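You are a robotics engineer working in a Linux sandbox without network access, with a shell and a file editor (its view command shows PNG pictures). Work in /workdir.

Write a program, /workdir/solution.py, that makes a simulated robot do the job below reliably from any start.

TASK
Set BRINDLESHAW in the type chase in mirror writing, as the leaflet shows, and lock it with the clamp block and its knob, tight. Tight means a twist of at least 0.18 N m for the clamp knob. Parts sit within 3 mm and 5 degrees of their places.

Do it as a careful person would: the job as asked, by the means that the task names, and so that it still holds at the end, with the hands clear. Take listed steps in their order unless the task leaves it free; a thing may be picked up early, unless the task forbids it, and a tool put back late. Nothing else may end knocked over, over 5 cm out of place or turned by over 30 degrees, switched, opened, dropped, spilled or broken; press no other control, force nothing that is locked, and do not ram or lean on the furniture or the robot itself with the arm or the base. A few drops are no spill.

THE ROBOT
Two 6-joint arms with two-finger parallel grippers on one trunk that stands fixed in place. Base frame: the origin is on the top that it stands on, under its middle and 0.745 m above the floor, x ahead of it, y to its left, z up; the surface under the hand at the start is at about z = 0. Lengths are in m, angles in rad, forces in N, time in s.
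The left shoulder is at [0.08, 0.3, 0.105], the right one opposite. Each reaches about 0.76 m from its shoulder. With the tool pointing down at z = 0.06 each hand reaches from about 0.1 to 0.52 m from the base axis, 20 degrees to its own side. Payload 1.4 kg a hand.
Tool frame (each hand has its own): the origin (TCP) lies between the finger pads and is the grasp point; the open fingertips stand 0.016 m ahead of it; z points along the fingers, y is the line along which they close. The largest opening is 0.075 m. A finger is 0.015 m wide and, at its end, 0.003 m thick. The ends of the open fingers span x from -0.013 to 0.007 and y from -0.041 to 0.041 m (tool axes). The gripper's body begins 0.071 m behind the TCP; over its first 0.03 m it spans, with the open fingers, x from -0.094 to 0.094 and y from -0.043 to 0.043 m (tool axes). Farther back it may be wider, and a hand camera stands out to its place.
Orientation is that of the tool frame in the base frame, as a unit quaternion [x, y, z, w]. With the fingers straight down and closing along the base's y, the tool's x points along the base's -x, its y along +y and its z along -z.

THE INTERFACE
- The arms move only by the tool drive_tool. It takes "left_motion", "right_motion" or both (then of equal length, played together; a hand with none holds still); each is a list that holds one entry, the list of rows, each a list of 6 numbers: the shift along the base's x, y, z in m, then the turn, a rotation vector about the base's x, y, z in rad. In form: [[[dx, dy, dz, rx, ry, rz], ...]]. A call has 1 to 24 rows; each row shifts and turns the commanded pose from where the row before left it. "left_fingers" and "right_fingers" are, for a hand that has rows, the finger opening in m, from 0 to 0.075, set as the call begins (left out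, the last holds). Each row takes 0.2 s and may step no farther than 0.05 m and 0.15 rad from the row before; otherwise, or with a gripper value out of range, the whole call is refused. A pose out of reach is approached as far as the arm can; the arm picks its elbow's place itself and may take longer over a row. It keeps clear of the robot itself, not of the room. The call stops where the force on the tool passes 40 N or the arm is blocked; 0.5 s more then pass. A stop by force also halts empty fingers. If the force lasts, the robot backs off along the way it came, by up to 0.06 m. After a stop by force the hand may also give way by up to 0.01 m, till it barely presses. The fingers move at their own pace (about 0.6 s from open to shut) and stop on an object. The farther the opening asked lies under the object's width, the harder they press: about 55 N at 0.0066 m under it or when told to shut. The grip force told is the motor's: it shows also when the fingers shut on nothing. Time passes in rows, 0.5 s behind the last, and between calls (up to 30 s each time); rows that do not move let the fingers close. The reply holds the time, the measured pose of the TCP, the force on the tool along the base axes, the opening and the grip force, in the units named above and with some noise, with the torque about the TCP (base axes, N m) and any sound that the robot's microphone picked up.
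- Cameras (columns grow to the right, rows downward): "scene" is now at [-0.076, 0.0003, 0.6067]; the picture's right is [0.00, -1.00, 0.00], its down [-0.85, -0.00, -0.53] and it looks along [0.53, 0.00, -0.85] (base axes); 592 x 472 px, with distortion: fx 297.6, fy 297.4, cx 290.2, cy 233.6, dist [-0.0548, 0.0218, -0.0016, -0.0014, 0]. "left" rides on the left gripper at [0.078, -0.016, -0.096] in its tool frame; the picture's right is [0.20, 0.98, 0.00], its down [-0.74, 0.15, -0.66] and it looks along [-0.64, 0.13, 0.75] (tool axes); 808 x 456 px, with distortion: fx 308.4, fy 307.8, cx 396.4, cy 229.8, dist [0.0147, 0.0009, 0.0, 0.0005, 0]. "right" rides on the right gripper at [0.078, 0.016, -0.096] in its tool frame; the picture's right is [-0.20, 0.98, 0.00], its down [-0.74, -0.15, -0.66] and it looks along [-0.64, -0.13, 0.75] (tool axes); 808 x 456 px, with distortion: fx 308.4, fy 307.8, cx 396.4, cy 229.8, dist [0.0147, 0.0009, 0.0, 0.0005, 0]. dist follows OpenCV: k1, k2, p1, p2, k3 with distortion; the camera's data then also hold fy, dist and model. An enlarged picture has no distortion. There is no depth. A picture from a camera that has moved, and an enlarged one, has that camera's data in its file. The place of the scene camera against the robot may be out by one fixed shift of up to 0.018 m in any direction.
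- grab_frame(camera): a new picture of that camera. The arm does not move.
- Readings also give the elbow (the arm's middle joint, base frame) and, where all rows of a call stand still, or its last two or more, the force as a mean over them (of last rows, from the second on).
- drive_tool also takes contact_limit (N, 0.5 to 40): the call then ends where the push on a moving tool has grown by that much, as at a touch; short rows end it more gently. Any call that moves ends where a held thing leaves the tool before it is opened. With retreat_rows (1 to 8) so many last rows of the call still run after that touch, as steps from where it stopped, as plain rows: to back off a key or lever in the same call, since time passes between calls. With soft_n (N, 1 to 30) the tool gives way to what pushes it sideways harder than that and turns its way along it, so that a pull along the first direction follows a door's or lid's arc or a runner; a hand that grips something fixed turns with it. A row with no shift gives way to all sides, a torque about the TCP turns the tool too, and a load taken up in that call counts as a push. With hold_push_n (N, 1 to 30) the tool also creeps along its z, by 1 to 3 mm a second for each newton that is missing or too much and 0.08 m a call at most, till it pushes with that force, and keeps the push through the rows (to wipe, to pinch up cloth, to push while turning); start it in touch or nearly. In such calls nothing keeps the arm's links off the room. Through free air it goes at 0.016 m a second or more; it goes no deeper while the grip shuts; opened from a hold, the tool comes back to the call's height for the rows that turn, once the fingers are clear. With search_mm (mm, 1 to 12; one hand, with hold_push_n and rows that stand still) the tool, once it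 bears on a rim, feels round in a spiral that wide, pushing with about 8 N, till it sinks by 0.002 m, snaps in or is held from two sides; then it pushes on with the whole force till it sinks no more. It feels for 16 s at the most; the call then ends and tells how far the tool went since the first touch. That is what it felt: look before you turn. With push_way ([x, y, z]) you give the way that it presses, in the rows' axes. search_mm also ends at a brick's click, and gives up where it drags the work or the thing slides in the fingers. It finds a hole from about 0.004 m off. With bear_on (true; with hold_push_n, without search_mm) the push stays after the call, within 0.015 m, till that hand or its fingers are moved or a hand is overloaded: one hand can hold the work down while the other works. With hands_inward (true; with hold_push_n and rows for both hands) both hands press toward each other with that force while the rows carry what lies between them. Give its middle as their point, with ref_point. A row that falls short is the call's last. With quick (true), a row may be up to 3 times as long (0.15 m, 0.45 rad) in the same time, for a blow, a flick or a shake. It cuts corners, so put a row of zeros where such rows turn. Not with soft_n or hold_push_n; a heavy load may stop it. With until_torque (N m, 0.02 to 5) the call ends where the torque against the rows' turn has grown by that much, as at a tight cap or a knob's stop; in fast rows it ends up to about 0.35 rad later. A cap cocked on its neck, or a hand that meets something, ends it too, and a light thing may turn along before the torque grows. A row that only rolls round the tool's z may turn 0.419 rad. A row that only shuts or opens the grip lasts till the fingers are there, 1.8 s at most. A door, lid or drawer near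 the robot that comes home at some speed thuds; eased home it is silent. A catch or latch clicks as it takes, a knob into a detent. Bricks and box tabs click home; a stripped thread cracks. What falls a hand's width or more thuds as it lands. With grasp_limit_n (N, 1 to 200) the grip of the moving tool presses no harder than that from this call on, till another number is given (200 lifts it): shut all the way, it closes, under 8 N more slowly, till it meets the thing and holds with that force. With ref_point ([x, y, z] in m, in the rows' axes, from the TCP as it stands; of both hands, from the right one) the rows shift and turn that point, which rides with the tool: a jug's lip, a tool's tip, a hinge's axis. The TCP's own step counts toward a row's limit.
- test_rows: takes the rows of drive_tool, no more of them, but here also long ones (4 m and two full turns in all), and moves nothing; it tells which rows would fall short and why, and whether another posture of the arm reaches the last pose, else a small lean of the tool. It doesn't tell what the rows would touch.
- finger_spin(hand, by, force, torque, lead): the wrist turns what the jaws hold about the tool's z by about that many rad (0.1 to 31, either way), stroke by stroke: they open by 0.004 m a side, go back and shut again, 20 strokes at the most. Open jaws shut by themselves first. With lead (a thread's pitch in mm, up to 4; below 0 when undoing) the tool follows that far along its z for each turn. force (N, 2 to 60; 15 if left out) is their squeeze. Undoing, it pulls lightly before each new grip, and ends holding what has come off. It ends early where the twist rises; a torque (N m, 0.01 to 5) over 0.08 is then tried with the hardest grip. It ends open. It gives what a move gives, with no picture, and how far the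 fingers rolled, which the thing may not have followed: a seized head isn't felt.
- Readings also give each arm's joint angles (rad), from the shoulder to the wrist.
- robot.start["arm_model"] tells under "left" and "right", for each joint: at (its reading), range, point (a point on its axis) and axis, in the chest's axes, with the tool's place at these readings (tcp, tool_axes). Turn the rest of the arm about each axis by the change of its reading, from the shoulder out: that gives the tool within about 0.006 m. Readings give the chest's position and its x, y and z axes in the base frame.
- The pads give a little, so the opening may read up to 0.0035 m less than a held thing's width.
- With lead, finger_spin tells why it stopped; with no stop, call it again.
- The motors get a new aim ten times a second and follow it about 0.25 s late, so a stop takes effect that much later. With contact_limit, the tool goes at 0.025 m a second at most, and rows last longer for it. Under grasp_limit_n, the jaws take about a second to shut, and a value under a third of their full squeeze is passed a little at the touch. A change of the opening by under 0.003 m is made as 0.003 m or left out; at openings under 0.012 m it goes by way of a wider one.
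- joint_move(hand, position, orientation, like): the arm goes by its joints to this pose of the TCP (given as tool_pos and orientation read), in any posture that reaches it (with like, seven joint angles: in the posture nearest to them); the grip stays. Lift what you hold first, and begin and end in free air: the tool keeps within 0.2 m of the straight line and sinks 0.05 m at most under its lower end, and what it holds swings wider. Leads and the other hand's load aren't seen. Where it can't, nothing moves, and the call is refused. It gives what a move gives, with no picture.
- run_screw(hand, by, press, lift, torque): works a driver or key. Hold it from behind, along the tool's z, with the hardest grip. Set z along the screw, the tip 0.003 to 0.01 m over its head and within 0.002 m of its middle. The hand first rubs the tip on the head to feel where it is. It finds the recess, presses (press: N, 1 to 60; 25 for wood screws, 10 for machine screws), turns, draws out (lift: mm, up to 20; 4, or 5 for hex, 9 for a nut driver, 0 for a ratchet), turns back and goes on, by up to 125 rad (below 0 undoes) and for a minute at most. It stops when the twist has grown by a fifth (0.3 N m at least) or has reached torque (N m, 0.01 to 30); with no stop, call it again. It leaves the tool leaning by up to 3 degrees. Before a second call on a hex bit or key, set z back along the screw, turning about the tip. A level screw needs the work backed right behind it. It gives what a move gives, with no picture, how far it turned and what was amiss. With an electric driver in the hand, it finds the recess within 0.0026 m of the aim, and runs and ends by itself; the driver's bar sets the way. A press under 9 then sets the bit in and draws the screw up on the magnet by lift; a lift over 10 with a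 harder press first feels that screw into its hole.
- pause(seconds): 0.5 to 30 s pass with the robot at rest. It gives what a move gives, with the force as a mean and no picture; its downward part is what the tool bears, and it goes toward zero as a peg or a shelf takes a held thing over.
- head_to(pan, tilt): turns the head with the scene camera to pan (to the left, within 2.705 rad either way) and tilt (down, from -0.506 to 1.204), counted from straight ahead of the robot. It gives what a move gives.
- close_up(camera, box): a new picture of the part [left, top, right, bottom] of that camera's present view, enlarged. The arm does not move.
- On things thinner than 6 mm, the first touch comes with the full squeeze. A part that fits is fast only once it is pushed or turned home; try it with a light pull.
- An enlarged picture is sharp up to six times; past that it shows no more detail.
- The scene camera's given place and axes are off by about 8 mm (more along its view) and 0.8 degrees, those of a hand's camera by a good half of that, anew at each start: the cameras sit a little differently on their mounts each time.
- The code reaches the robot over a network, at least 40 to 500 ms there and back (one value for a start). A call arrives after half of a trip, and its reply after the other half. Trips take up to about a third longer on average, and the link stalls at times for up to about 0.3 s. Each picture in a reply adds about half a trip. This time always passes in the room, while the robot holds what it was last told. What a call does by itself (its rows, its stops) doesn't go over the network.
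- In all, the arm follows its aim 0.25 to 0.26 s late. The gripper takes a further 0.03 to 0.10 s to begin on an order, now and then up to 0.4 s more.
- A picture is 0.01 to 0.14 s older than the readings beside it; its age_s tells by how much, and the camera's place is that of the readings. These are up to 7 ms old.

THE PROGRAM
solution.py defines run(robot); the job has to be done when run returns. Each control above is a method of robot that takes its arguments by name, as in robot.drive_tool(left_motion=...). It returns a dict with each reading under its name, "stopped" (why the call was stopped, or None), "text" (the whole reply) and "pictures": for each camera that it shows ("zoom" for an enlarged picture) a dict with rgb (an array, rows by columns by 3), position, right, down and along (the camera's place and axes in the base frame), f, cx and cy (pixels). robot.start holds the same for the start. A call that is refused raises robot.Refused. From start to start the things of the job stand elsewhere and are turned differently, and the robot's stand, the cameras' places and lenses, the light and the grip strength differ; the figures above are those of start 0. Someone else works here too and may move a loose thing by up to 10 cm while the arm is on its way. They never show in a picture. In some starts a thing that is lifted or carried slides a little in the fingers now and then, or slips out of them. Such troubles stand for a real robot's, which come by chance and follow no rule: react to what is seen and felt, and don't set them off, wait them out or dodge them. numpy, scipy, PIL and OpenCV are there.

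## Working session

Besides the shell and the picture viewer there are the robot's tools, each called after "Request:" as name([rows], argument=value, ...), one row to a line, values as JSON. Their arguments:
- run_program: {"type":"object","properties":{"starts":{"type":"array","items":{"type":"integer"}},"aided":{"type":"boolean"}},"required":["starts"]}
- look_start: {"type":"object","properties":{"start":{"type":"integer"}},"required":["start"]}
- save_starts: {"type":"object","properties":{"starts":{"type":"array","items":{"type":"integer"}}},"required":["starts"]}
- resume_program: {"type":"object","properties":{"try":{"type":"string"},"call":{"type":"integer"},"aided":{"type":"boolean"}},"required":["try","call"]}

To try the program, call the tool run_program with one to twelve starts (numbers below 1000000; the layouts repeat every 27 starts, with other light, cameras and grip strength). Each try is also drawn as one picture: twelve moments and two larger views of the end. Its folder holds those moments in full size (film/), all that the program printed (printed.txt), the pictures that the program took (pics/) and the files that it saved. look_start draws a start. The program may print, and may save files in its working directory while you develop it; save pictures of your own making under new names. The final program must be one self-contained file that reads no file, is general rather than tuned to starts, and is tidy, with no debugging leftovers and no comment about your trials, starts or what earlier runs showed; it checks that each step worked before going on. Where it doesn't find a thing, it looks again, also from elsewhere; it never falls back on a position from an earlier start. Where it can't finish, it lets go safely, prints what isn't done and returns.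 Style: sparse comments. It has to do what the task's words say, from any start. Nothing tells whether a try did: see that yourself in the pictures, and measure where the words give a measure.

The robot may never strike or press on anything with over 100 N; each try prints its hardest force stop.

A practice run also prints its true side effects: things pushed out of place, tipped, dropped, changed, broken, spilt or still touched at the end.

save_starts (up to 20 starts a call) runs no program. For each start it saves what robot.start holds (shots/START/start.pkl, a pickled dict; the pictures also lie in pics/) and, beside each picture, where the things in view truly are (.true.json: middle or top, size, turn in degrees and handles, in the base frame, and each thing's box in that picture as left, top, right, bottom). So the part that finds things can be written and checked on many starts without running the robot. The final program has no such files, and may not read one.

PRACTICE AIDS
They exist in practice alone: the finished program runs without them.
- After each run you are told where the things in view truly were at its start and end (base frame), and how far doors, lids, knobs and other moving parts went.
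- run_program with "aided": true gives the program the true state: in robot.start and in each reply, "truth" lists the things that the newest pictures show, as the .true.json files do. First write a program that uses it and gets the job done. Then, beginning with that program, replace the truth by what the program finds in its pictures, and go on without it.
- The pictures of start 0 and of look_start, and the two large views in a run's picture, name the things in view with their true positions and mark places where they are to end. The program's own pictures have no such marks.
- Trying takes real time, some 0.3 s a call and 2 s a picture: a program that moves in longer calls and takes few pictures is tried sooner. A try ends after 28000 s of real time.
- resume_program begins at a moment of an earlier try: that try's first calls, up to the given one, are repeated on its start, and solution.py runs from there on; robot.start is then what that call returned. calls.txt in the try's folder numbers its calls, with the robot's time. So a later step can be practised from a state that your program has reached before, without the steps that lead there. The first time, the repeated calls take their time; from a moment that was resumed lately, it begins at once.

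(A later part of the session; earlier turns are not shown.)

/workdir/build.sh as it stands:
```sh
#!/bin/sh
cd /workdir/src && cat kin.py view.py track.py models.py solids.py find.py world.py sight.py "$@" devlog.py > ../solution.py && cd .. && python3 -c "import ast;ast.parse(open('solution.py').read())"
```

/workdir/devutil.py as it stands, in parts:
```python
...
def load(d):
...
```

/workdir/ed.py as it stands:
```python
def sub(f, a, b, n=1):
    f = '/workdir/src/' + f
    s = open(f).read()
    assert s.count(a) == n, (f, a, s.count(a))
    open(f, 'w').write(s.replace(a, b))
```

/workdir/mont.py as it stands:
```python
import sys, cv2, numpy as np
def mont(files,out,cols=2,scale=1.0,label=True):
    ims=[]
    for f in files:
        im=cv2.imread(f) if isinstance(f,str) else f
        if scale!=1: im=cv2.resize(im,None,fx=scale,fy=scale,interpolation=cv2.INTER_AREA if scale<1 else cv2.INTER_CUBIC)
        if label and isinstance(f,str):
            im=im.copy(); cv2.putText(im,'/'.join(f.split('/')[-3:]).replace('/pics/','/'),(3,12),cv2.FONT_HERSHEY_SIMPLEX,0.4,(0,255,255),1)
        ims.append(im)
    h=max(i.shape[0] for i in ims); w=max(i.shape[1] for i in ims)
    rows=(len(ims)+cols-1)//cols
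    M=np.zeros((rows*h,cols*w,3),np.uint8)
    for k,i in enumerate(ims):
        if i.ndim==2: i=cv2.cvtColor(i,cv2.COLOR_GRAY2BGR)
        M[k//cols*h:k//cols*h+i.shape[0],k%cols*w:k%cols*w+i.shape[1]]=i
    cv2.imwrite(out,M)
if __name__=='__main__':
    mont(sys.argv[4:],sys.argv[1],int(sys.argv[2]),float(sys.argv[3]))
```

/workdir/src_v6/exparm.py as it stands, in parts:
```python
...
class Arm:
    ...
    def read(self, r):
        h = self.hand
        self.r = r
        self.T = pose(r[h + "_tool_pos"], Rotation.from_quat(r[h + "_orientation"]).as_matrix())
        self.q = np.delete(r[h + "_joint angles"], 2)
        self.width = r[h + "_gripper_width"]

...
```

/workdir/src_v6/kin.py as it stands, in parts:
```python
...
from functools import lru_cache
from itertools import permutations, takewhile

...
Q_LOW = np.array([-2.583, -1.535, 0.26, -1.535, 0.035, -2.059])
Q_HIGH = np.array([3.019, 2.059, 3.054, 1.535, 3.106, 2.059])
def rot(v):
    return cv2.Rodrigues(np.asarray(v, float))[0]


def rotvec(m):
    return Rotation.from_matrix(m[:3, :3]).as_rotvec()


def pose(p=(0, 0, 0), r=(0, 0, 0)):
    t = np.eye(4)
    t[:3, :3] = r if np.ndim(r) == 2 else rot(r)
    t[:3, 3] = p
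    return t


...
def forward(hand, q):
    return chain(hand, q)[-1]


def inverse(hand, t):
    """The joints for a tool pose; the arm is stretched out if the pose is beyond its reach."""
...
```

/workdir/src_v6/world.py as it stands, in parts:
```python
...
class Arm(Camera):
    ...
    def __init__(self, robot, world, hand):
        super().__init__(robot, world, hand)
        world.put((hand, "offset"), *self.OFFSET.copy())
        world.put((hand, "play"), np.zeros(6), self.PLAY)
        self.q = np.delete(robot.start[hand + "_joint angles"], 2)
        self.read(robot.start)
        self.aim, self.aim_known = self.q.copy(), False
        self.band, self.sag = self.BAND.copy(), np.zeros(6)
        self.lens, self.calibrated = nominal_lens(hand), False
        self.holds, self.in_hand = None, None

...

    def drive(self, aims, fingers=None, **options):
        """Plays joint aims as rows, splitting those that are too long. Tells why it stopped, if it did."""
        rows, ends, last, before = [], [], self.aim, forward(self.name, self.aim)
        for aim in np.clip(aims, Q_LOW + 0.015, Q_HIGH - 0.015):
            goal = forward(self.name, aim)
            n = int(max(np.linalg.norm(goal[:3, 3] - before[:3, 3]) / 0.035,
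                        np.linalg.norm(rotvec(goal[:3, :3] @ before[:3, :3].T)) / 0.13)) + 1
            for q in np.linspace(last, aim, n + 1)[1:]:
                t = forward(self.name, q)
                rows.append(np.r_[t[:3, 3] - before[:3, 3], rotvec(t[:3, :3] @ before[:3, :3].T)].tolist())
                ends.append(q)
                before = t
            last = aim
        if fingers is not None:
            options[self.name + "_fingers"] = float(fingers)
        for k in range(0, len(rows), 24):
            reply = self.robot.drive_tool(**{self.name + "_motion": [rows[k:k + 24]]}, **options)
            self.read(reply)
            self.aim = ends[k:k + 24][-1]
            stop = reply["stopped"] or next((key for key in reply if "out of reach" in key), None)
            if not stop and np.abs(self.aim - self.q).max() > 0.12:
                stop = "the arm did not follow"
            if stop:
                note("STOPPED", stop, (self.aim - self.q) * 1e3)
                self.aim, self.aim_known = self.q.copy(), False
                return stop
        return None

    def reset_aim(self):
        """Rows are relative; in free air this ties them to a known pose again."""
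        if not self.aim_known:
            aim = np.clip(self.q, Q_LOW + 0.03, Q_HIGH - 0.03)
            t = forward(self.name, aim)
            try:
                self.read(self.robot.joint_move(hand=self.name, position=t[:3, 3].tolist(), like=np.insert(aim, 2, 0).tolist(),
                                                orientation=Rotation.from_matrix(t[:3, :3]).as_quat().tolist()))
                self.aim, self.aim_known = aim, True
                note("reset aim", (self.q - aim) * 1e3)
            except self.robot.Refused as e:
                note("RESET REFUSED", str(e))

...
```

```bash
cd /workdir; cat an52.py; cat > an56.py <<'E'
exec(open('dev.py').read())
import sys,pickle
d,hand,a,b=sys.argv[1],sys.argv[2],int(sys.argv[3]),int(sys.argv[4])
np.set_printoptions(precision=1,suppress=True,linewidth=190,floatmode='fixed')
cmd=None
with open(d+'/log.pkl','rb') as f:
    while True:
        try: n,name,args,r=pickle.load(f)
        except Exception: break
        if name=='joint_move' and args['hand']==hand:
            cmd=pose(args['position'],Rotation.from_quat(args['orientation']).as_matrix())
        if name=='drive_tool' and hand+'_motion' in args and cmd is not None:
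            rows=args[hand+'_motion'][0]
            for row in rows: cmd=pose(cmd[:3,3]+row[:3],rot(row[3:])@cmd[:3,:3])
            m=pose(r[hand+'_tool_pos'],Rotation.from_quat(r[hand+'_orientation']).as_matrix())
            if a<=n<=b: print(n,len(rows),{k:v for k,v in args.items() if 'motion' not in k},(cmd-m)[:3,3]*1e3,(inverse(hand,cmd)-inverse(hand,m))*1e3,inverse(hand,m)*57.3,r['stopped'] or '',[k for k in r if len(k)>28])
E
python3 an56.py runs/026_start34 left 222 300
```

```text
exec(open('dev.py').read())
d=sys.argv[1]; a,b=int(sys.argv[2]),int(sys.argv[3]); h=sys.argv[4]
for n,name,args,r in load(d):
    if a<=n<=b and name!='note':
        rows=args.get(h+'_motion')
        s=np.sum(rows[0],0)*np.array([1e3]*3+[57.3]*3) if rows else ''
        print(n,name,len(rows[0]) if rows else '',np.round(s,1) if rows else '',{k:v for k,v in args.items() if 'motion' not in k})
        if h+'_tool_pos' in r:
            print('     pos',np.round(np.array(r[h+'_tool_pos'])*1e3,1),'q',np.round(qof(r,h),3),'F',r[h+'_force'],'T',r[h+'_ft_torque'],'w',r[h+'_gripper_width'],r[h+'_grip_force'],r.get('stopped'))
        for t in r.get('truth') or []:
            if 'knob' in t['name'] or 'chase' in t['name']: print('         ',t['name'],t['centre'],t['yaw'],t.get('tilt'))
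222 7 {} [ 0.2  1.2 -4.6] [  9.4   6.8  12.3 -15.9  14.8  18.2] [-17.8 -26.3 138.3  67.9  91.1 103.8]  ["left joints allow a turn about the tool's z of"]
225 4 {} [ 0.4  0.2 -6.4] [  3.4  10.4  19.7 -26.8   3.3   5.6] [-17.9 -26.2 139.6  66.4  91.1 103.8]  ["left joints allow a turn about the tool's z of"]
226 12 {'until_torque': 0.35} [ 4.2  0.8 -1.0] [  9.3   6.0  -2.8 -17.6   7.1  -7.8] [-14.0 -15.0 132.8  61.7  90.8  48.1]  ["left joints allow a turn about the tool's z of"]
227 2 {} [ 1.2  0.1 -0.4] [ 5.0 -1.9  1.8 -6.9  4.7  4.5] [-14.2 -15.0 132.8  61.8  90.8  48.2]  ["left joints allow a turn about the tool's z of"]
230 2 {} [ 1.0  0.6 -0.3] [ 1.7 -2.9  2.2 -6.3  4.7  5.6] [-14.2 -15.0 132.8  61.8  90.8  48.2]  ["left joints allow a turn about the tool's z of"]
231 4 {'left_fingers': 0.0358} [ 1.0  0.7 -0.4] [ 1.4 -2.5  2.3 -6.8  4.7  3.7] [-14.2 -15.1 132.8  61.8  90.8  48.3]  ["left joints allow a turn about the tool's z of"]
232 5 {} [2.3 0.8 2.0] [ 2.7 -8.6 -4.3 -4.9  5.3  6.6] [-14.3 -16.7 124.6  71.7  90.7  48.3]  ["left joints allow a turn about the tool's z of"]
233 24 {'left_fingers': 0.053000000000000005} [ 4.1  1.5 -1.6] [ -1.9  10.0  -5.2 -11.6  -9.0  -4.7] [-33.0  -3.3 112.6  71.0  90.8 -46.0]  ["left joints allow a turn about the tool's z of"]
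234 24 {'left_fingers': 0.053000000000000005} [-2.4 -1.2 -0.8] [ 9.2 -2.3  7.0  1.7 10.1 18.1] [-13.0  -7.8 117.1  70.3  90.0 -72.5]  ["left joints allow a turn about the tool's z of"]
235 7 {'left_fingers': 0.053000000000000005} [ 0.6  1.3 -2.5] [ -2.2   2.5   9.3 -12.9   6.8   5.5] [  9.6 -18.0 126.2  70.8  91.4 -49.5]  ["left joints allow a turn about the tool's z of"]
237 7 {} [ 1.2  0.6 -3.8] [ -2.4  12.1   7.7 -15.8   2.6   1.9] [ 10.4 -16.6 130.0  66.3  91.3 -47.6]  ["left joints allow a turn about the tool's z of"]
238 7 {} [ 1.8 -0.2 -3.4] [  4.2  18.5   2.6 -14.1   6.8  11.4] [  9.9 -16.8 130.2  66.2  90.9 -48.3]  ["left joints allow a turn about the tool's z of"]
240 7 {} [ 0.9  0.6 -4.2] [  2.1  15.9   7.6 -15.7   9.0  11.1] [ 10.1 -16.4 129.7  66.3  90.7 -48.3]  ["left joints allow a turn about the tool's z of"]
242 5 {} [ 2.5  1.1 -3.1] [ -8.9  20.6  -1.4 -12.7  -0.3  -2.1] [ 10.4 -15.7 133.5  62.0  90.8 -48.0]  ["left joints allow a turn about the tool's z of"]
243 6 {'grasp_limit_n': 12, 'left_fingers': 0.0} [ 1.0  0.5 -2.2] [-7.7 15.1 -1.6 -5.7 -4.1 -0.9] [ 10.3 -15.4 133.6  61.6  91.0 -48.1]  ["left joints allow a turn about the tool's z of"]
244 10 {'until_torque': 0.35} [-0.1  2.2  0.7] [ -6.6   0.5  -1.8   7.5   6.8 -22.6] [ 13.5 -24.8 139.3  65.1  90.4 -93.9]  ["left joints allow a turn about the tool's z of"]
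245 2 {'left_fingers': 0.043000000000000003} [-0.2  2.5  0.7] [-11.1   0.2  -2.2   7.8   4.0 -22.7] [ 13.8 -24.8 139.4  65.1  90.6 -93.9]  ["left joints allow a turn about the tool's z of"]
246 10 {} [ 6.0  0.4 -0.8] [ -9.7  10.7  -6.4 -20.9   0.3   8.9] [ 10.2 -15.3 132.9  62.4  90.9 -48.2]  ["left joints allow a turn about the tool's z of"]
248 6 {'grasp_limit_n': 12, 'left_fingers': 0.0} [ 5.0  0.5 -0.9] [ -8.8   7.8  -3.8 -18.1  -1.0  -0.2] [ 10.1 -15.1 132.8  62.2  90.9 -47.6]  ["left joints allow a turn about the tool's z of"]
249 10 {'until_torque': 0.35} [ 0.0  3.7 -1.3] [-14.7  -1.0   7.2  -3.0   8.0 -25.3] [ 13.8 -24.8 138.8  65.7  90.4 -93.9]  ["left joints allow a turn about the tool's z of"]
250 2 {'left_fingers': 0.043000000000000003} [-0.2  3.5 -1.7] [-11.6   1.9   7.4  -4.5   9.3 -15.0] [ 13.6 -24.9 138.8  65.8  90.4 -94.5]  ["left joints allow a turn about the tool's z of"]
251 10 {} [ 6.9  0.4 -0.8] [ -9.7  16.6 -10.3 -20.9   1.2   9.3] [ 10.0 -15.6 133.2  62.4  90.8 -48.3]  ["left joints allow a turn about the tool's z of"]
252 6 {'grasp_limit_n': 12, 'left_fingers': 0.0} [ 5.7  0.1 -0.9] [ -6.3  15.2  -8.5 -17.0   0.6   3.8] [  9.8 -15.6 133.1  62.2  90.9 -48.0]  ["left joints allow a turn about the tool's z of"]
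253 10 {'until_torque': 0.35} [ 0.1  2.3 -1.8] [-12.1   7.5   3.2  -2.7   2.3 -17.3] [ 13.6 -25.2 139.1  65.7  90.8 -94.4]  ["left joints allow a turn about the tool's z of"]
254 2 {'left_fingers': 0.043000000000000003} [ 0.1  2.4 -1.7] [-12.7   7.3   2.9  -2.2   2.3 -17.9] [ 13.7 -25.2 139.1  65.6  90.8 -94.3]  ["left joints allow a turn about the tool's z of"]
255 10 {} [ 6.0  1.9 -1.4] [-16.7  14.2  -5.8 -20.8   0.1  -3.1] [ 10.4 -15.5 132.9  62.4  90.9 -47.6]  ["left joints allow a turn about the tool's z of"]
256 6 {'grasp_limit_n': 12, 'left_fingers': 0.0} [ 5.2  0.9 -1.5] [-12.9  14.3  -5.5 -17.9  -3.1  -3.8] [ 10.2 -15.5 132.9  62.2  91.1 -47.5]  ["left joints allow a turn about the tool's z of"]
257 10 {'until_torque': 0.35} [-0.1  2.9 -2.2] [ -9.4   3.5   8.4  -6.1   8.3 -17.4] [ 13.5 -25.0 138.8  65.8  90.4 -94.3]  ["left joints allow a turn about the tool's z of"]
258 2 {'left_fingers': 0.043000000000000003} [-0.1  2.7 -2.2] [ -8.1   3.7   8.3  -6.2   8.3 -16.1] [ 13.4 -25.0 138.8  65.8  90.4 -94.4]  ["left joints allow a turn about the tool's z of"]
259 10 {} [ 5.5  2.2 -2.2] [-16.9  12.8  -1.6 -24.2   2.0   2.0] [ 10.5 -15.4 132.7  62.5  90.8 -47.9]  ["left joints allow a turn about the tool's z of"]
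260 2 {} [ 1.1  2.2 -4.7] [-12.6   7.4  13.6 -22.1  -0.5 -10.9] [ 10.2 -15.7 132.8  62.4  90.9 -48.1]  ["left joints allow a turn about the tool's z of"]
261 6 {'grasp_limit_n': 12, 'left_fingers': 0.0} [ 1.2  2.3 -4.9] [-12.8   6.0  15.3 -24.9   0.8  -6.7] [ 10.2 -15.6 132.7  62.6  90.9 -48.4]  ["left joints allow a turn about the tool's z of"]
262 10 {'until_torque': 0.35} [ 0.4  3.5 -3.7] [-14.1   9.3  11.3 -12.1   8.0 -22.1] [ 13.7 -25.3 138.7  66.1  90.5 -94.1]  ["left joints allow a turn about the tool's z of"]
263 2 {'left_fingers': 0.043000000000000003} [ 0.5  3.0 -3.8] [-11.1  10.9  10.8 -13.2   8.0 -16.2] [ 13.6 -25.4 138.7  66.2  90.5 -94.4]  ["left joints allow a turn about the tool's z of"]
264 10 {} [ 6.6  1.9 -2.7] [-15.5  19.8  -4.0 -26.8   2.6   0.8] [ 10.4 -15.8 132.9  62.7  90.8 -47.8]  ["left joints allow a turn about the tool's z of"]
266 2 {} [ 1.9  3.0 -6.4] [-16.5  18.4  13.6 -27.2   0.7 -13.1] [ 10.4 -15.7 132.8  62.7  90.8 -48.0]  ["left joints allow a turn about the tool's z of"]
267 6 {'grasp_limit_n': 12, 'left_fingers': 0.0} [ 0.9  2.9 -6.3] [-19.5  20.7  11.6 -21.8  -3.7 -11.6] [ 10.6 -15.8 133.0  62.4  91.1 -48.1]  ["left joints allow a turn about the tool's z of"]
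268 10 {'until_torque': 0.35} [ 0.5  3.0 -3.7] [-16.7  10.3   9.6 -12.5   2.7 -17.4] [ 13.9 -25.4 138.8  66.1  90.7 -94.4]  ["left joints allow a turn about the tool's z of"]
269 2 {'left_fingers': 0.043000000000000003} [ 0.9  3.0 -3.7] [-17.2  12.3   8.5 -13.4   2.7 -16.8] [ 13.9 -25.5 138.9  66.2  90.7 -94.4]  ["left joints allow a turn about the tool's z of"]
270 10 {} [ 7.4  2.3 -2.7] [-18.1  18.5  -3.6 -30.0   2.5  -1.9] [ 10.5 -15.7 132.9  62.8  90.7 -47.7]  ["left joints allow a turn about the tool's z of"]
271 2 {} [ 1.5  2.2 -5.7] [-12.4  16.6  12.2 -24.3   1.4  -6.3] [ 10.2 -15.6 133.0  62.5  90.8 -48.4]  ["left joints allow a turn about the tool's z of"]
272 6 {'grasp_limit_n': 12, 'left_fingers': 0.0} [ 1.1  1.9 -5.6] [-11.5  17.7  11.1 -21.8   0.2  -5.4] [ 10.1 -15.7 133.0  62.4  90.9 -48.5]  ["left joints allow a turn about the tool's z of"]
273 10 {'until_torque': 0.35} [ 0.4  3.6 -2.9] [-21.5  11.1   5.7  -5.7   1.5 -29.4] [ 14.1 -25.4 139.0  65.7  90.8 -93.7]  ["left joints allow a turn about the tool's z of"]
274 2 {'left_fingers': 0.043000000000000003} [ 0.9  3.5 -3.0] [-21.1  12.2   5.6  -9.5   1.8 -20.7] [ 14.1 -25.5 139.1  65.9  90.8 -94.2]  ["left joints allow a turn about the tool's z of"]
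275 10 {} [ 7.2  2.3 -2.8] [-19.0  20.4  -4.2 -28.9   1.5  -2.7] [ 10.5 -15.8 132.9  62.7  90.8 -47.6]  ["left joints allow a turn about the tool's z of"]
276 2 {} [ 2.8  2.4 -5.7] [-16.1  20.5   9.1 -26.4  -1.0 -10.9] [ 10.4 -15.8 133.2  62.6  90.9 -48.1]  ["left joints allow a turn about the tool's z of"]
277 6 {'grasp_limit_n': 12, 'left_fingers': 0.0} [ 1.8  1.7 -5.5] [-15.5  22.6   6.8 -20.5  -5.4  -9.3] [ 10.3 -15.9 133.3  62.2  91.2 -48.2]  ["left joints allow a turn about the tool's z of"]
278 10 {'until_torque': 0.35} [ 0.8  3.1 -3.1] [-20.4  11.0   6.5  -8.0   0.3 -32.8] [ 14.1 -25.4 139.0  65.8  90.9 -93.5]  ["left joints allow a turn about the tool's z of"]
279 2 {'left_fingers': 0.043000000000000003} [ 2.1  2.8 -3.4] [-20.2  15.2   5.5 -14.0   0.6 -28.2] [ 14.1 -25.6 139.1  66.1  90.9 -93.8]  ["left joints allow a turn about the tool's z of"]
280 10 {} [ 7.0  2.2 -4.3] [-20.4  19.7   1.6 -35.3  -1.0  -4.2] [ 10.6 -15.8 132.6  63.1  90.9 -47.5]  ["left joints allow a turn about the tool's z of"]
281 2 {} [ 2.0  1.5 -7.4] [-10.5  19.2  16.7 -32.7  -1.0  -7.1] [ 10.1 -15.7 132.8  62.9  90.9 -48.4]  ["left joints allow a turn about the tool's z of"]
282 6 {'grasp_limit_n': 12, 'left_fingers': 0.0} [ 1.8  1.0 -7.1] [ -9.8  19.5  15.0 -30.6  -2.9  -3.7] [ 10.0 -15.7 132.8  62.8  91.1 -48.5]  ["left joints allow a turn about the tool's z of"]
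283 10 {'until_torque': 0.35} [ 0.2  1.9 -4.7] [-14.7   8.4  13.7 -15.5  -2.2 -22.6] [ 13.8 -25.2 138.6  66.2  91.0 -94.1]  ["left joints allow a turn about the tool's z of"]
284 2 {'left_fingers': 0.043000000000000003} [ 0.6  1.6 -6.2] [-14.0  22.3  11.8 -19.0  -2.9 -14.6] [ 13.7 -26.0 138.7  66.4  91.1 -94.5]  ["left joints allow a turn about the tool's z of"]
285 10 {} [ 8.1  1.3 -4.2] [-19.2  32.7  -7.3 -32.4  -2.9   1.5] [ 10.6 -16.5 133.2  62.9  91.1 -47.9]  ["left joints allow a turn about the tool's z of"]
287 2 {} [ 6.2  1.5 -4.9] [-19.8  24.5   0.9 -31.4  -7.0 -13.8] [ 10.6 -16.0 133.2  62.8  90.8 -48.0]  ["left joints allow a turn about the tool's z of"]
288 6 {'grasp_limit_n': 12, 'left_fingers': 0.0} [ 3.8  0.8 -4.7] [-18.5  25.5  -0.2 -21.2 -12.0 -10.7] [ 10.5 -16.1 133.2  62.2  91.1 -48.1]  ["left joints allow a turn about the tool's z of"]
289 10 {'until_torque': 0.35} [ 0.8  2.9 -3.8] [-21.4   3.9  12.8 -15.7  -2.3 -26.7] [ 14.2 -25.0 138.7  66.2  91.0 -93.8]  ["left joints allow a turn about the tool's z of"]
290 2 {'left_fingers': 0.043000000000000003} [ 0.4  3.0 -5.3] [-22.1  13.9  13.0 -17.5  -3.0 -20.1] [ 14.2 -25.5 138.7  66.3  91.0 -94.2]  ["left joints allow a turn about the tool's z of"]
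291 10 {} [ 8.0  2.3 -4.2] [-24.2  31.4  -6.6 -31.8  -3.3  -5.2] [ 10.9 -16.4 133.1  62.8  91.1 -47.5]  ["left joints allow a turn about the tool's z of"]
292 3 {} [ 3.3  2.1 -7.9] [-22.1  29.1  11.3 -32.8  -9.2 -16.0] [ 10.7 -16.3 133.1  62.9  91.0 -47.8]  ["left joints allow a turn about the tool's z of"]
293 6 {'grasp_limit_n': 12, 'left_fingers': 0.0} [ 1.4  1.7 -7.7] [-22.3  27.4  11.7 -25.8 -13.6 -14.4] [ 10.8 -16.2 133.1  62.5  91.2 -47.9]  ["left joints allow a turn about the tool's z of"]
294 10 {'until_torque': 0.35} [ 1.0  3.7 -5.3] [-26.0  12.3  14.1 -18.4  -1.3 -34.0] [ 14.4 -25.4 138.6  66.3  90.9 -93.4]  ["left joints allow a turn about the tool's z of"]
295 2 {'left_fingers': 0.043000000000000003} [ 2.6  4.5 -6.6] [-35.1  22.4  13.6 -26.8  -2.9 -34.7] [ 14.9 -26.0 138.7  66.8  91.0 -93.4]  ["left joints allow a turn about the tool's z of"]
296 10 {} [ 9.4  3.4 -4.5] [-29.0  31.5  -5.4 -38.2  -0.7 -10.1] [ 11.1 -16.4 133.1  63.1  90.9 -47.2]  ["left joints allow a turn about the tool's z of"]
297 3 {} [ 4.0  4.7 -8.1] [-31.2  33.3  10.3 -33.6  -3.2 -23.3] [ 11.3 -16.5 133.2  62.9  91.1 -47.4]  ["left joints allow a turn about the tool's z of"]
298 6 {'grasp_limit_n': 12, 'left_fingers': 0.0} [ 1.5  3.5 -7.1] [-28.4  29.7   8.5 -21.8  -9.5 -17.7] [ 11.1 -16.3 133.3  62.2  91.4 -47.7]  ["left joints allow a turn about the tool's z of"]
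299 10 {'until_torque': 0.35} [ 1.4  4.4 -4.7] [-30.9  13.4  11.3 -16.7  -1.3 -36.1] [ 14.7 -25.5 138.8  66.2  90.9 -93.3]  ["left joints allow a turn about the tool's z of"]
300 2 {'left_fingers': 0.043000000000000003} [ 1.7  4.5 -6.1] [-32.4  24.2  10.8 -21.4  -1.8 -25.9] [ 14.8 -26.1 138.9  66.4  91.0 -93.9]  ["left joints allow a turn about the tool's z of"]
```

```bash
cd /workdir; for d in runs/02[0-46]_*; do l=$(grep -m1 " final 0.0" $d/notes.txt | cut -c1-140); n=$(grep -c " stroke" $d/notes.txt); echo "$(basename $d) $n $l"; done; python3 - <<'E'
import pickle
with open('runs/026_start34/log.pkl','rb') as f:
    while True:
        try: n,name,args,r=pickle.load(f)
        except Exception: break
        if n in (297,298,299,300) and name!='note': print(n,name,'\n',r['text'][:900],'\n')
E
```

```text
020_start13 0 
020_start14 0 
020_start15 33 933 final 0.0 [-0.2  0.6  0.3] 0.03 [-52.3  35.6 -17.7  -5.0 -10.2 -70.5] [(-100.0, [0.15, 0.075, 0.02]), (156.0, [0.166, 0.17, 0.042])]
020_start16 17 726 final 0.0 [ 0.0 -1.8  0.5] -0.01 [ -5.2   1.8 -13.7   4.7 -11.3  16.2] [(-96.0, [0.226, -0.178, 0.02]), (89.0, [0.236, -0.082, 0.043])]
020_start17 0 
020_start18 16 659 final 0.0 [-1.5 -1.8 -3.1] 0.15 [-18.3  11.2  -9.6   0.7 -13.1  14.1] [(124.0, [0.244, -0.218, 0.02]), (103.0, [0.299, -0.298, 0.042])]
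020_start6 16 860 final 0.0 [ 0.2 -1.6  0.4] 0.17 [ -9.3  11.6 -12.7   0.5  -6.5  26.1] [(-144.0, [0.208, -0.102, 0.02]), (-66.0, [0.286, -0.045, 0.042])]
020_start9 0 
021_start0 0 
022_start2  
023_start13 36 755 final 0.0 [-0.9 -1.5  1.0] 0.05 [ 17.0 -20.9  26.0 -17.8   7.0 -12.0] [(-2.0, [0.173, 0.123, 0.02]), (-101.0, [0.076, 0.126, 0.042])]
023_start17 16 714 final 0.0 [ 0.4 -0.6 -0.9] 0.23 [ -2.8   2.1 -10.4   4.9  -3.6  30.4] [(109.0, [0.215, -0.021, 0.02]), (-34.0, [0.247, -0.112, 0.042])]
023_start2 16 895 final 0.0 [-3.0  1.7 -2.6] 0.12 [  2.4   0.4  12.7 -19.0   7.5  14.0] [(61.0, [0.326, -0.223, 0.02]), (134.0, [0.28, -0.308, 0.042])]
023_start9 0 
024_start0 0 
024_start14 16 1046 final 0.0 [-0.1 -0.3 -0.5] 0.27 [ -1.3  33.2 -54.8  25.5  -4.3  29.8] [(162.0, [0.188, -0.101, 0.02]), (-171.0, [0.28, -0.13, 0.042])]
024_start19 16 850 final 0.0 [-4.1 -2.8 -0.3] 0.31 [ -6.3   0.7   4.4 -16.0  -0.2  12.6] [(-128.0, [0.237, -0.241, 0.02]), (123.0, [0.297, -0.166, 0.042])]
024_start3 27 1002 final 0.0 [-2.6 -3.2  0.2] 0.03 [16.7  0.6 -6.3 -5.1 14.3 13.1] [(34.0, [0.226, -0.002, 0.02]), (26.0, [0.145, -0.056, 0.042])]
024_start7 46 1095 final 0.0 [1.7 0.4 2.1] 0.07 [-3.2 -4.3 11.4 -5.1  7.2  9.4] [(-82.0, [0.242, 0.211, 0.02]), (50.0, [0.228, 0.307, 0.043])]
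024_start9 45 1022 final 0.0 [3.6 2.8 0.4] 0.04 [-4.3  0.1 -3.7 -7.4 -0.3  9.7] [(-90.0, [0.418, -0.114, 0.02]), (-79.0, [0.418, -0.018, 0.048])]
026_start27 36 455 final 0.0 [-0.9  4.1  0.9] -0.03 [ 74.1  -2.8  -0.9 -15.9   0.1  58.3] [(-76.0, [0.193, 0.12, 0.02]), (159.0, [0.169, 0.214, 0.042])]
026_start28 16 329 final 0.0 [-0.7 -2.6  0.0] 0.18 [ -2.1  22.6 -39.0  14.7  -4.9  33.4] [(1.0, [0.231, -0.092, 0.02]), (129.0, [0.134, -0.094, 0.042])]
026_start31 16 342 final 0.0 [ 1.5  1.8 -1.6] 0.17 [ -9.5  12.7  -5.4  -9.6 -17.1 -51.9] [(-102.0, [0.165, 0.035, 0.02]), (-10.0, [0.185, 0.129, 0.042])]
026_start34 46 474 final 0.0 [ 4.7  2.3 -0.3] 0.06 [-45.8  38.9  10.3 -17.8 -17.7 -40.2] [(-80.0, [0.238, 0.21, 0.02]), (5.0, [0.22, 0.305, 0.043])]
026_start40 16 334 final 0.0 [ 0.1  0.1 -0.3] 0.21 [  7.6   3.9   0.5  -3.5   4.5 -30.3] [(-2.0, [0.173, 0.123, 0.02]), (-147.0, [0.076, 0.127, 0.042])]
026_start9 21 324 final 0.0 [3.0 2.1 1.0] 0.08 [  7.2   7.0 -24.1   1.7   5.2  23.7] [(-91.0, [0.42, -0.113, 0.02]), (-120.0, [0.421, -0.016, 0.042])]
297 drive_tool 
 t: 590.4
left_tool_pos: [0.2268, 0.303, 0.062]
left_orientation: [0.49, 0.872, 0.01, 0.001]
left_force: [1.6, -0.7, 2.0]
left_ft_torque: [0.0, 0.05, 0.02]
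left_gripper_width: 0.0433
left_grip_force: 0.1
left_joint angles: [0.195, -0.288, 0.0, 2.323, 1.098, 1.588, -0.829]
left_elbow: [0.006, 0.3111, 0.358]
right_tool_pos: [0.1837, -0.4562, 0.1477]
right_orientation: [0.486, 0.874, 0.009, -0.013]
right_force: [-0.8, 0.4, -0.1]
right_ft_torque: [0.04, -0.01, -0.04]
right_gripper_width: 0.0749
right_grip_force: 0.1
right_joint angles: [-0.925, -0.08, 0.0, 1.819, 1.435, 1.566, 0.089]
right_elbow: [0.0589, -0.2989, 0.3682]
left joints allow a turn about the tool's z of: [1.222, -3.316]
chest position: [0.0, 0.0, 0.1049]
chest axes: [[1.0, 0.0, 0.0], [0.0, 1.0, 0.0], [0.0, 0.0, 1.0]]
head pan, tilt: [0.798, 1.051] 

298 drive_tool 
 t: 593.7
left_tool_pos: [0.2293, 0.3042, 0.061]
left_orientation: [0.491, 0.871, 0.014, 0.003]
left_force: [0.4, -0.2, 1.6]
left_mean force: [0.53, -0.43, 1.12]
left_ft_torque: [-0.01, -0.03, 0.01]
left_gripper_width: 0.027
left_grip_force: 7.6
left_joint angles: [0.194, -0.284, 0.0, 2.325, 1.086, 1.595, -0.833]
left_elbow: [0.007, 0.3099, 0.358]
right_tool_pos: [0.1837, -0.4562, 0.1477]
right_orientation: [0.486, 0.874, 0.009, -0.013]
right_force: [0.3, -0.4, -0.2]
right_mean force: [0.18, 0.12, 0.09]
right_ft_torque: [0.01, 0.01, 0.0]
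right_gripper_width: 0.0749
right_grip_force: 0.0
right_joint angles: [-0.925, -0.08, 0.0, 1.819, 1.435, 1.566, 0.089]
right_elbow: [0.0589, -0.2989, 0.3682]
left joints allow a turn about the tool's z of: [1.222, -3.316]
chest position: [0.0, 0.0, 0.1049]
chest axes: [[1.0, 0.0, 0.0], [0.0, 1.0, 0.0], [0.0, 0.0, 1.0]]
head pan, tilt: [0.798, 1.051] 

299 drive_tool 
 t: 596.7
left_tool_pos: [0.2263, 0.3047, 0.0619]
left_orientation: [0.809, 0.588, 0.009, -0.002]
left_force: [3.4, 0.7, -1.9]
left_ft_torque: [-0.07, 0.13, 0.07]
left_gripper_width: 0.0262
left_grip_force: 13.1
left_joint angles: [0.257, -0.445, 0.0, 2.423, 1.155, 1.588, -1.627]
left_elbow: [-0.03, 0.3242, 0.3427]
right_tool_pos: [0.1837, -0.4562, 0.1477]
right_orientation: [0.486, 0.874, 0.009, -0.013]
right_force: [-0.7, 0.4, 0.0]
right_ft_torque: [-0.03, 0.01, -0.04]
right_gripper_width: 0.0749
right_grip_force: 0.0
right_joint angles: [-0.925, -0.08, 0.0, 1.819, 1.435, 1.566, 0.089]
right_elbow: [0.0589, -0.2989, 0.3682]
left joints allow a turn about the tool's z of: [0.349, -4.189]
chest position: [0.0, 0.0, 0.1049]
chest axes: [[1.0, 0.0, 0.0], [0.0, 1.0, 0.0], [0.0, 0.0, 1.0]]
head pan, tilt: [0.798, 1.051] 

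300 drive_tool 
 t: 598.2
left_tool_pos: [0.226, 0.3046, 0.0633]
left_orientation: [0.812, 0.583, 0.011, 0.0]
left_force: [-0.7, 0.3, -0.3]
left_mean force: [0.69, 0.18, -0.3]
left_ft_torque: [-0.02, -0.05, 0.03]
left_gripper_width: 0.0429
left_grip_force: 0.1
left_joint angles: [0.257, -0.456, 0.0, 2.423, 1.161, 1.587, -1.639]
left_elbow: [-0.0329, 0.3241, 0.3421]
right_tool_pos: [0.1837, -0.4562, 0.1477]
right_orientation: [0.486, 0.874, 0.009, -0.013]
right_force: [-0.3, 0.3, 0.7]
right_mean force: [-0.19, -0.11, -0.22]
right_ft_torque: [-0.03, 0.0, -0.02]
right_gripper_width: 0.0749
right_grip_force: 0.1
right_joint angles: [-0.925, -0.08, 0.0, 1.819, 1.435, 1.566, 0.089]
right_elbow: [0.0589, -0.2989, 0.3682]
left joints allow a turn about the tool's z of: [0.349, -4.189]
chest position: [0.0, 0.0, 0.1049]
chest axes: [[1.0, 0.0, 0.0], [0.0, 1.0, 0.0], [0.0, 0.0, 1.0]]
head pan, tilt: [0.798, 1.051] 
grep: runs/022_start2/notes.txt: No such file or directory
grep: runs/022_start2/notes.txt: No such file or directory
```

```bash
cd /workdir; cat > an57.py <<'E'
exec(open('dev.py').read())
import sys,pickle,glob
np.set_printoptions(precision=2,suppress=True,linewidth=190,floatmode='fixed')
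H={'plain':lambda r,a:r,'r4':lambda r,a:np.round(r,4),'r5':lambda r,a:np.round(r,5),'trunc4':lambda r,a:np.trunc(r*1e4)/1e4,
 'dead.1':lambda r,a:r*np.r_[[np.linalg.norm(r[:3])>1e-4]*3,1,1,1],'dead.5':lambda r,a:r*np.r_[[np.linalg.norm(r[:3])>5e-4]*3,1,1,1],'dead1':lambda r,a:r*np.r_[[np.linalg.norm(r[:3])>1e-3]*3,1,1,1]}
for d in sys.argv[1:]:
    L=[]
    with open(d+'/log.pkl','rb') as f:
        while True:
            try: L.append(pickle.load(f))
            except Exception: break
    S=[k for k,l in enumerate(L) if 'until_torque' in l[2]][1:]
    hand='left' if 'left_motion' in L[S[0]][2] else 'right'
    print(d,len(S),hand)
    for hn,h in H.items():
        cmd=np.zeros(3); E=[]
        for k in range(S[0],S[-1]+1):
            n,name,args,r=L[k]
            if name=='joint_move' or r.get('stopped'): break
            if name=='drive_tool' and hand+'_motion' in args:
                for row in args[hand+'_motion'][0]: cmd=cmd+h(np.array(row),args)[:3]
                if k-2 in S and len(args[hand+'_motion'][0])>6: E.append(cmd-r[hand+'_tool_pos'])
        E=np.array(E)*1e3; x=np.arange(len(E)); c=np.polyfit(x,E,1)
        print('   ',hn,len(E),'slope',c[0],'res',(E-np.outer(x,c[0])-c[1]).std(0))
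E
python3 an57.py runs/026_start34 runs/026_start27 runs/020_start15 runs/024_start14 runs/024_start7 runs/026_start28
```

```text
runs/026_start34 46 left
    plain 45 slope [ 0.21  0.10 -0.19] res [0.85 0.89 1.87]
    r4 45 slope [-0.02 -0.03  0.00] res [0.63 0.66 0.43]
    r5 45 slope [ 0.22  0.11 -0.19] res [0.84 0.90 1.89]
    trunc4 45 slope [-0.03 -0.07  0.39] res [1.21 1.18 3.29]
    dead.1 45 slope [ 0.21  0.10 -0.19] res [0.86 0.92 1.88]
    dead.5 45 slope [-0.06 -0.60  1.02] res [1.13 3.56 3.63]
    dead1 45 slope [-0.06 -2.07  1.20] res [1.13 1.93 3.04]
runs/026_start27 36 left
    plain 35 slope [-0.11 -0.19  0.03] res [0.39 0.35 0.26]
    r4 35 slope [-0.01 -0.01  0.01] res [0.37 0.32 0.26]
    r5 35 slope [-0.11 -0.19  0.04] res [0.39 0.36 0.26]
    trunc4 35 slope [ 0.01 -0.27 -0.02] res [0.45 0.36 0.31]
    dead.1 35 slope [-0.11 -0.19  0.03] res [0.39 0.35 0.26]
    dead.5 35 slope [-0.24  1.02  1.53] res [0.40 0.34 0.26]
    dead1 35 slope [-0.24  1.02  1.53] res [0.40 0.34 0.26]
runs/020_start15 33 left
    plain 32 slope [ 0.34  0.07 -0.02] res [0.55 0.56 0.54]
    r4 32 slope [-0.01 -0.01  0.00] res [0.49 0.51 0.45]
    r5 32 slope [ 0.35  0.07 -0.03] res [0.55 0.55 0.54]
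    trunc4 32 slope [0.79 0.33 0.40] res [0.51 0.63 0.71]
    dead.1 32 slope [ 0.38 -0.01 -0.14] res [0.55 0.64 0.64]
    dead.5 32 slope [0.68 0.50 1.27] res [0.60 0.59 0.55]
    dead1 32 slope [2.71 2.22 1.60] res [0.61 0.59 0.55]
runs/024_start14 16 right
    plain 15 slope [0.34 0.27 0.17] res [0.46 0.55 0.38]
    r4 15 slope [-0.03  0.01 -0.02] res [0.48 0.56 0.34]
    r5 15 slope [0.35 0.28 0.17] res [0.46 0.55 0.39]
    trunc4 15 slope [ 0.72 -0.10  0.12] res [0.48 0.56 0.38]
    dead.1 15 slope [0.34 0.27 0.17] res [0.46 0.55 0.38]
    dead.5 15 slope [-1.27 -1.20 -0.83] res [0.46 0.55 0.37]
    dead1 15 slope [ 0.71 -2.33 -2.69] res [0.54 0.69 0.39]
runs/024_start7 46 left
    plain 36 slope [0.09 0.19 0.15] res [0.58 0.51 0.57]
    r4 36 slope [ 0.00 -0.02  0.01] res [0.52 0.52 0.51]
    r5 36 slope [0.07 0.19 0.15] res [0.58 0.50 0.58]
    trunc4 36 slope [-0.12  0.26  1.24] res [0.58 0.57 0.57]
    dead.1 36 slope [0.11 0.21 0.24] res [0.58 0.51 0.56]
    dead.5 36 slope [-0.20 -0.79  1.26] res [0.58 0.51 0.58]
    dead1 36 slope [-0.15 -2.28  1.44] res [0.59 0.51 0.58]
runs/026_start28 16 right
    plain 15 slope [0.14 0.29 0.13] res [0.58 0.33 0.41]
    r4 15 slope [ 0.03  0.01 -0.00] res [0.59 0.33 0.44]
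    r5 15 slope [0.15 0.31 0.12] res [0.58 0.34 0.42]
    trunc4 15 slope [0.70 0.93 0.05] res [0.66 0.33 0.43]
    dead.1 15 slope [0.14 0.29 0.13] res [0.58 0.33 0.41]
    dead.5 15 slope [1.75 2.53 0.61] res [0.56 0.33 0.38]
    dead1 15 slope [4.48 3.11 0.82] res [0.64 0.55 0.39]
```

```bash
cd /workdir; python3 - <<'E'
from ed import sub
sub('world.py','''        self.aim, self.aim_known = self.q.copy(), False
        self.band, self.sag''','''        self.anchor(self.q, False)
        self.band, self.sag''')
sub('world.py','''    def drive(self, aims, fingers=None, **options):
        """Plays joint aims as rows, splitting those that are too long. Tells why it stopped, if it did."""
        rows, ends, last, before = [], [], self.aim, forward(self.name, self.aim)
        for aim in np.clip(aims, Q_LOW + 0.015, Q_HIGH - 0.015):
            goal = forward(self.name, aim)
            n = int(max(np.linalg.norm(goal[:3, 3] - before[:3, 3]) / 0.035,
                        np.linalg.norm(rotvec(goal[:3, :3] @ before[:3, :3].T)) / 0.13)) + 1
            for q in np.linspace(last, aim, n + 1)[1:]:
                t = forward(self.name, q)
                rows.append(np.r_[t[:3, 3] - before[:3, 3], rotvec(t[:3, :3] @ before[:3, :3].T)].tolist())
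                ends.append(q)
                before = t
            last = aim
        if fingers is not None:
            options[self.name + "_fingers"] = float(fingers)
        for k in range(0, len(rows), 24):
            reply = self.robot.drive_tool(**{self.name + "_motion": [rows[k:k + 24]]}, **options)
            self.read(reply)
            self.aim = ends[k:k + 24][-1]
            stop''','''    def anchor(self, aim, known):
        self.aim, self.commanded, self.aim_known = aim.copy(), forward(self.name, aim), known

    def row_to(self, q):
        t, before = forward(self.name, q), self.commanded
        return np.r_[t[:3, 3] - before[:3, 3], rotvec(t[:3, :3] @ before[:3, :3].T)]

    def rows(self, aims):
        """The rows to a series of joint aims. Rows count to four decimals, so each makes up for what the last lost."""
        for aim in np.clip(aims, Q_LOW + 0.015, Q_HIGH - 0.015):
            n = int(max(np.linalg.norm(self.row_to(aim).reshape(2, 3), axis=1) / (0.035, 0.13))) + 1
            for self.aim in np.linspace(self.aim, aim, n + 1)[1:]:
                row = self.row_to(self.aim).round(4)
                self.commanded = pose(self.commanded[:3, 3] + row[:3], rot(row[3:]) @ self.commanded[:3, :3])
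                yield row.tolist()

    def drive(self, aims, fingers=None, **options):
        """Plays joint aims, and tells why it stopped, if it did."""
        if fingers is not None:
            options[self.name + "_fingers"] = float(fingers)
        rows = self.rows(aims)
        while motion := list(islice(rows, 24)):
            reply = self.robot.drive_tool(**{self.name + "_motion": [motion]}, **options)
            self.read(reply)
            stop''')
sub('world.py','''                self.aim, self.aim_known = self.q.copy(), False
                return stop''','''                self.anchor(self.q, False)
                return stop''')
sub('world.py','''                self.aim, self.aim_known = aim, True
''','''                self.anchor(aim, True)
''')
sub('kin.py','import permutations','import islice, permutations')
E
sed -n '/^145 /,/^204 /p' runs/026_start31/notes.txt | grep -vE "truth|route" | cut -c1-140; grep -h "grip low" runs/02[346]*/notes.txt | awk '{print int($5+0.5)}' | sort -n | uniq -c
```

```text
145 follow block 0.86 0.76 118 [-0.0  0.6  0.9 -0.3 -0.4 -0.3]
146 settle [-0.9 -0.1 -0.2] [-1.1  6.8 -8.0  8.0  1.8  1.6]
147 settle [ 0.3 -0.3  0.7] [ 1.9 -2.7  7.4 -8.0  3.3  0.6]
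148 follow block 0.85 0.81 102 [ 0.8 -3.1 -0.4 -0.0  0.0  0.2]
149 settle [0.3 0.4 1.6] [ 1.5  2.4  1.8 -0.4  4.0  3.8]
150 follow block 0.84 0.77 106 [ 0.2 -0.3 -0.1  0.2 -0.1 -0.0]
151 at grasp [-0.4 -1.2  0.9  0.3  0.1  0.3] [ 0.2  4.1 -3.5  3.2  3.2  2.3]
152 gripped 0.0204 49.6
154 held block 1 0.84 82 [-1.3  0.2 -0.2 -0.0  0.4 -1.0]
154 grip low, front 10.3 20.4
157 follow chase 0.91 0.89 226 [-0.9 -0.5  1.6 -0.4  0.3 -0.1]
158 held block 1 0.76 82 [ 1.5 -0.0  0.9  0.4 -0.4 -0.2]
158 grip low, front 9.4 21.4
158 TROUBLE block cannot be set from here
160 grip low, front 9.4 21.4
163 held block 1 0.85 82 [-1.6  0.1 -0.9 -0.2  0.4  0.1]
169 follow block 0.88 0.81 118 [ 2.1 -0.2  0.9 -0.3 -0.2  0.1]
169 direct block right 0.9 [ 3.1 -0.0 -0.5]
171 follow block 0.83 0.73 148 [-0.8 -0.1 -0.5 -0.4  0.4  0.0]
172 settle [-0.8 -0.0 -0.4] [-0.8  3.6 -8.0  6.4  1.9  3.4]
173 settle [-0.3 -0.0 -0.4] [-1.8 -0.7 -0.5 -0.2 -3.8 -1.7]
174 follow block 0.81 0.67 135 [-1.1 -1.2 -1.4 -0.4  0.4  0.2]
175 settle [-0.2 -0.7 -0.1] [-1.1  4.0 -6.7  2.7 -4.7 -3.4]
176 settle [-0.7 -0.2 -2.9] [-1.9 -5.6 -1.4  0.5 -2.0  0.6]
177 follow block 0.79 0.63 137 [-0.4 -0.4 -0.3 -0.1  0.2  0.1]
178 settle [ 0.0 -1.4 -1.9] [ 1.3 -2.3 -2.5 -1.8  0.1  2.7]
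179 settle [0.5 0.2 0.8] [ 3.4  3.3 -2.6  3.3  6.9  0.7]
180 follow block 0.84 0.79 106 [ 0.8 -0.5  0.3  0.3 -0.3 -0.1]
181 at grasp [-0.8  0.5 -1.6 -0.2 -0.4  0.0] [ -0.1   4.8 -10.0   6.5   2.7   3.0]
182 gripped 0.0204 49.4
184 held block 1 0.85 85 [-0.7  0.3 -0.1  0.2  0.2 -0.1]
184 grip low, front 12.0 21.4
187 follow chase 0.89 0.9 232 [-0.2 -0.1  1.5 -0.3  0.2 -0.1]
188 held block 1 0.75 84 [ 1.6  0.0  0.9  0.4 -0.4 -0.2]
188 grip low, front 11.0 22.5
189 settle [ 0.2 -0.6 -0.8] [ 0.5 -2.2  0.1 -2.2 -1.6 -1.3]
190 settle [-0.2 -0.9 -2.7] [ 1.0 -8.0  3.7 -6.8  1.4 -2.4]
191 settle [ 0.0 -0.4 -0.9] [-1.2 -1.9 -0.4 -0.9 -4.0  0.0]
193 held block 1 0.77 84 [ 0.2 -0.1  0.1 -0.1 -0.1 -0.0]
193 follow chase 0.88 0.89 215 [-0.3 -0.1 -0.2 -0.1 -0.1 -0.1]
193 IN CHASE [ 1.0 -0.0 31.3] [ 0.3 -0.1  0.2]
194 settle [ 0.1  0.1 -1.0] [ 0.6 -3.3  1.1 -0.3  1.0 -1.3]
196 held block 1 0.75 84 [-0.0  0.0 -0.0  0.0  0.0  0.0]
196 follow chase 0.88 0.9 215 [-0.2 -0.0 -0.0 -0.1  0.0 -0.1]
196 IN CHASE [ 0.0 -0.1 30.8] [-0.4 -1.2 -0.9]
198 block down [-82.7  -0.0  13.0]
204 follow chase 0.86 0.9 286 [ 0.6  0.1  0.3 -0.0 -0.0 -0.2]
      1 7
      4 8
     16 9
     39 10
     98 11
    103 12
     27 13
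     10 14
      3 15
```

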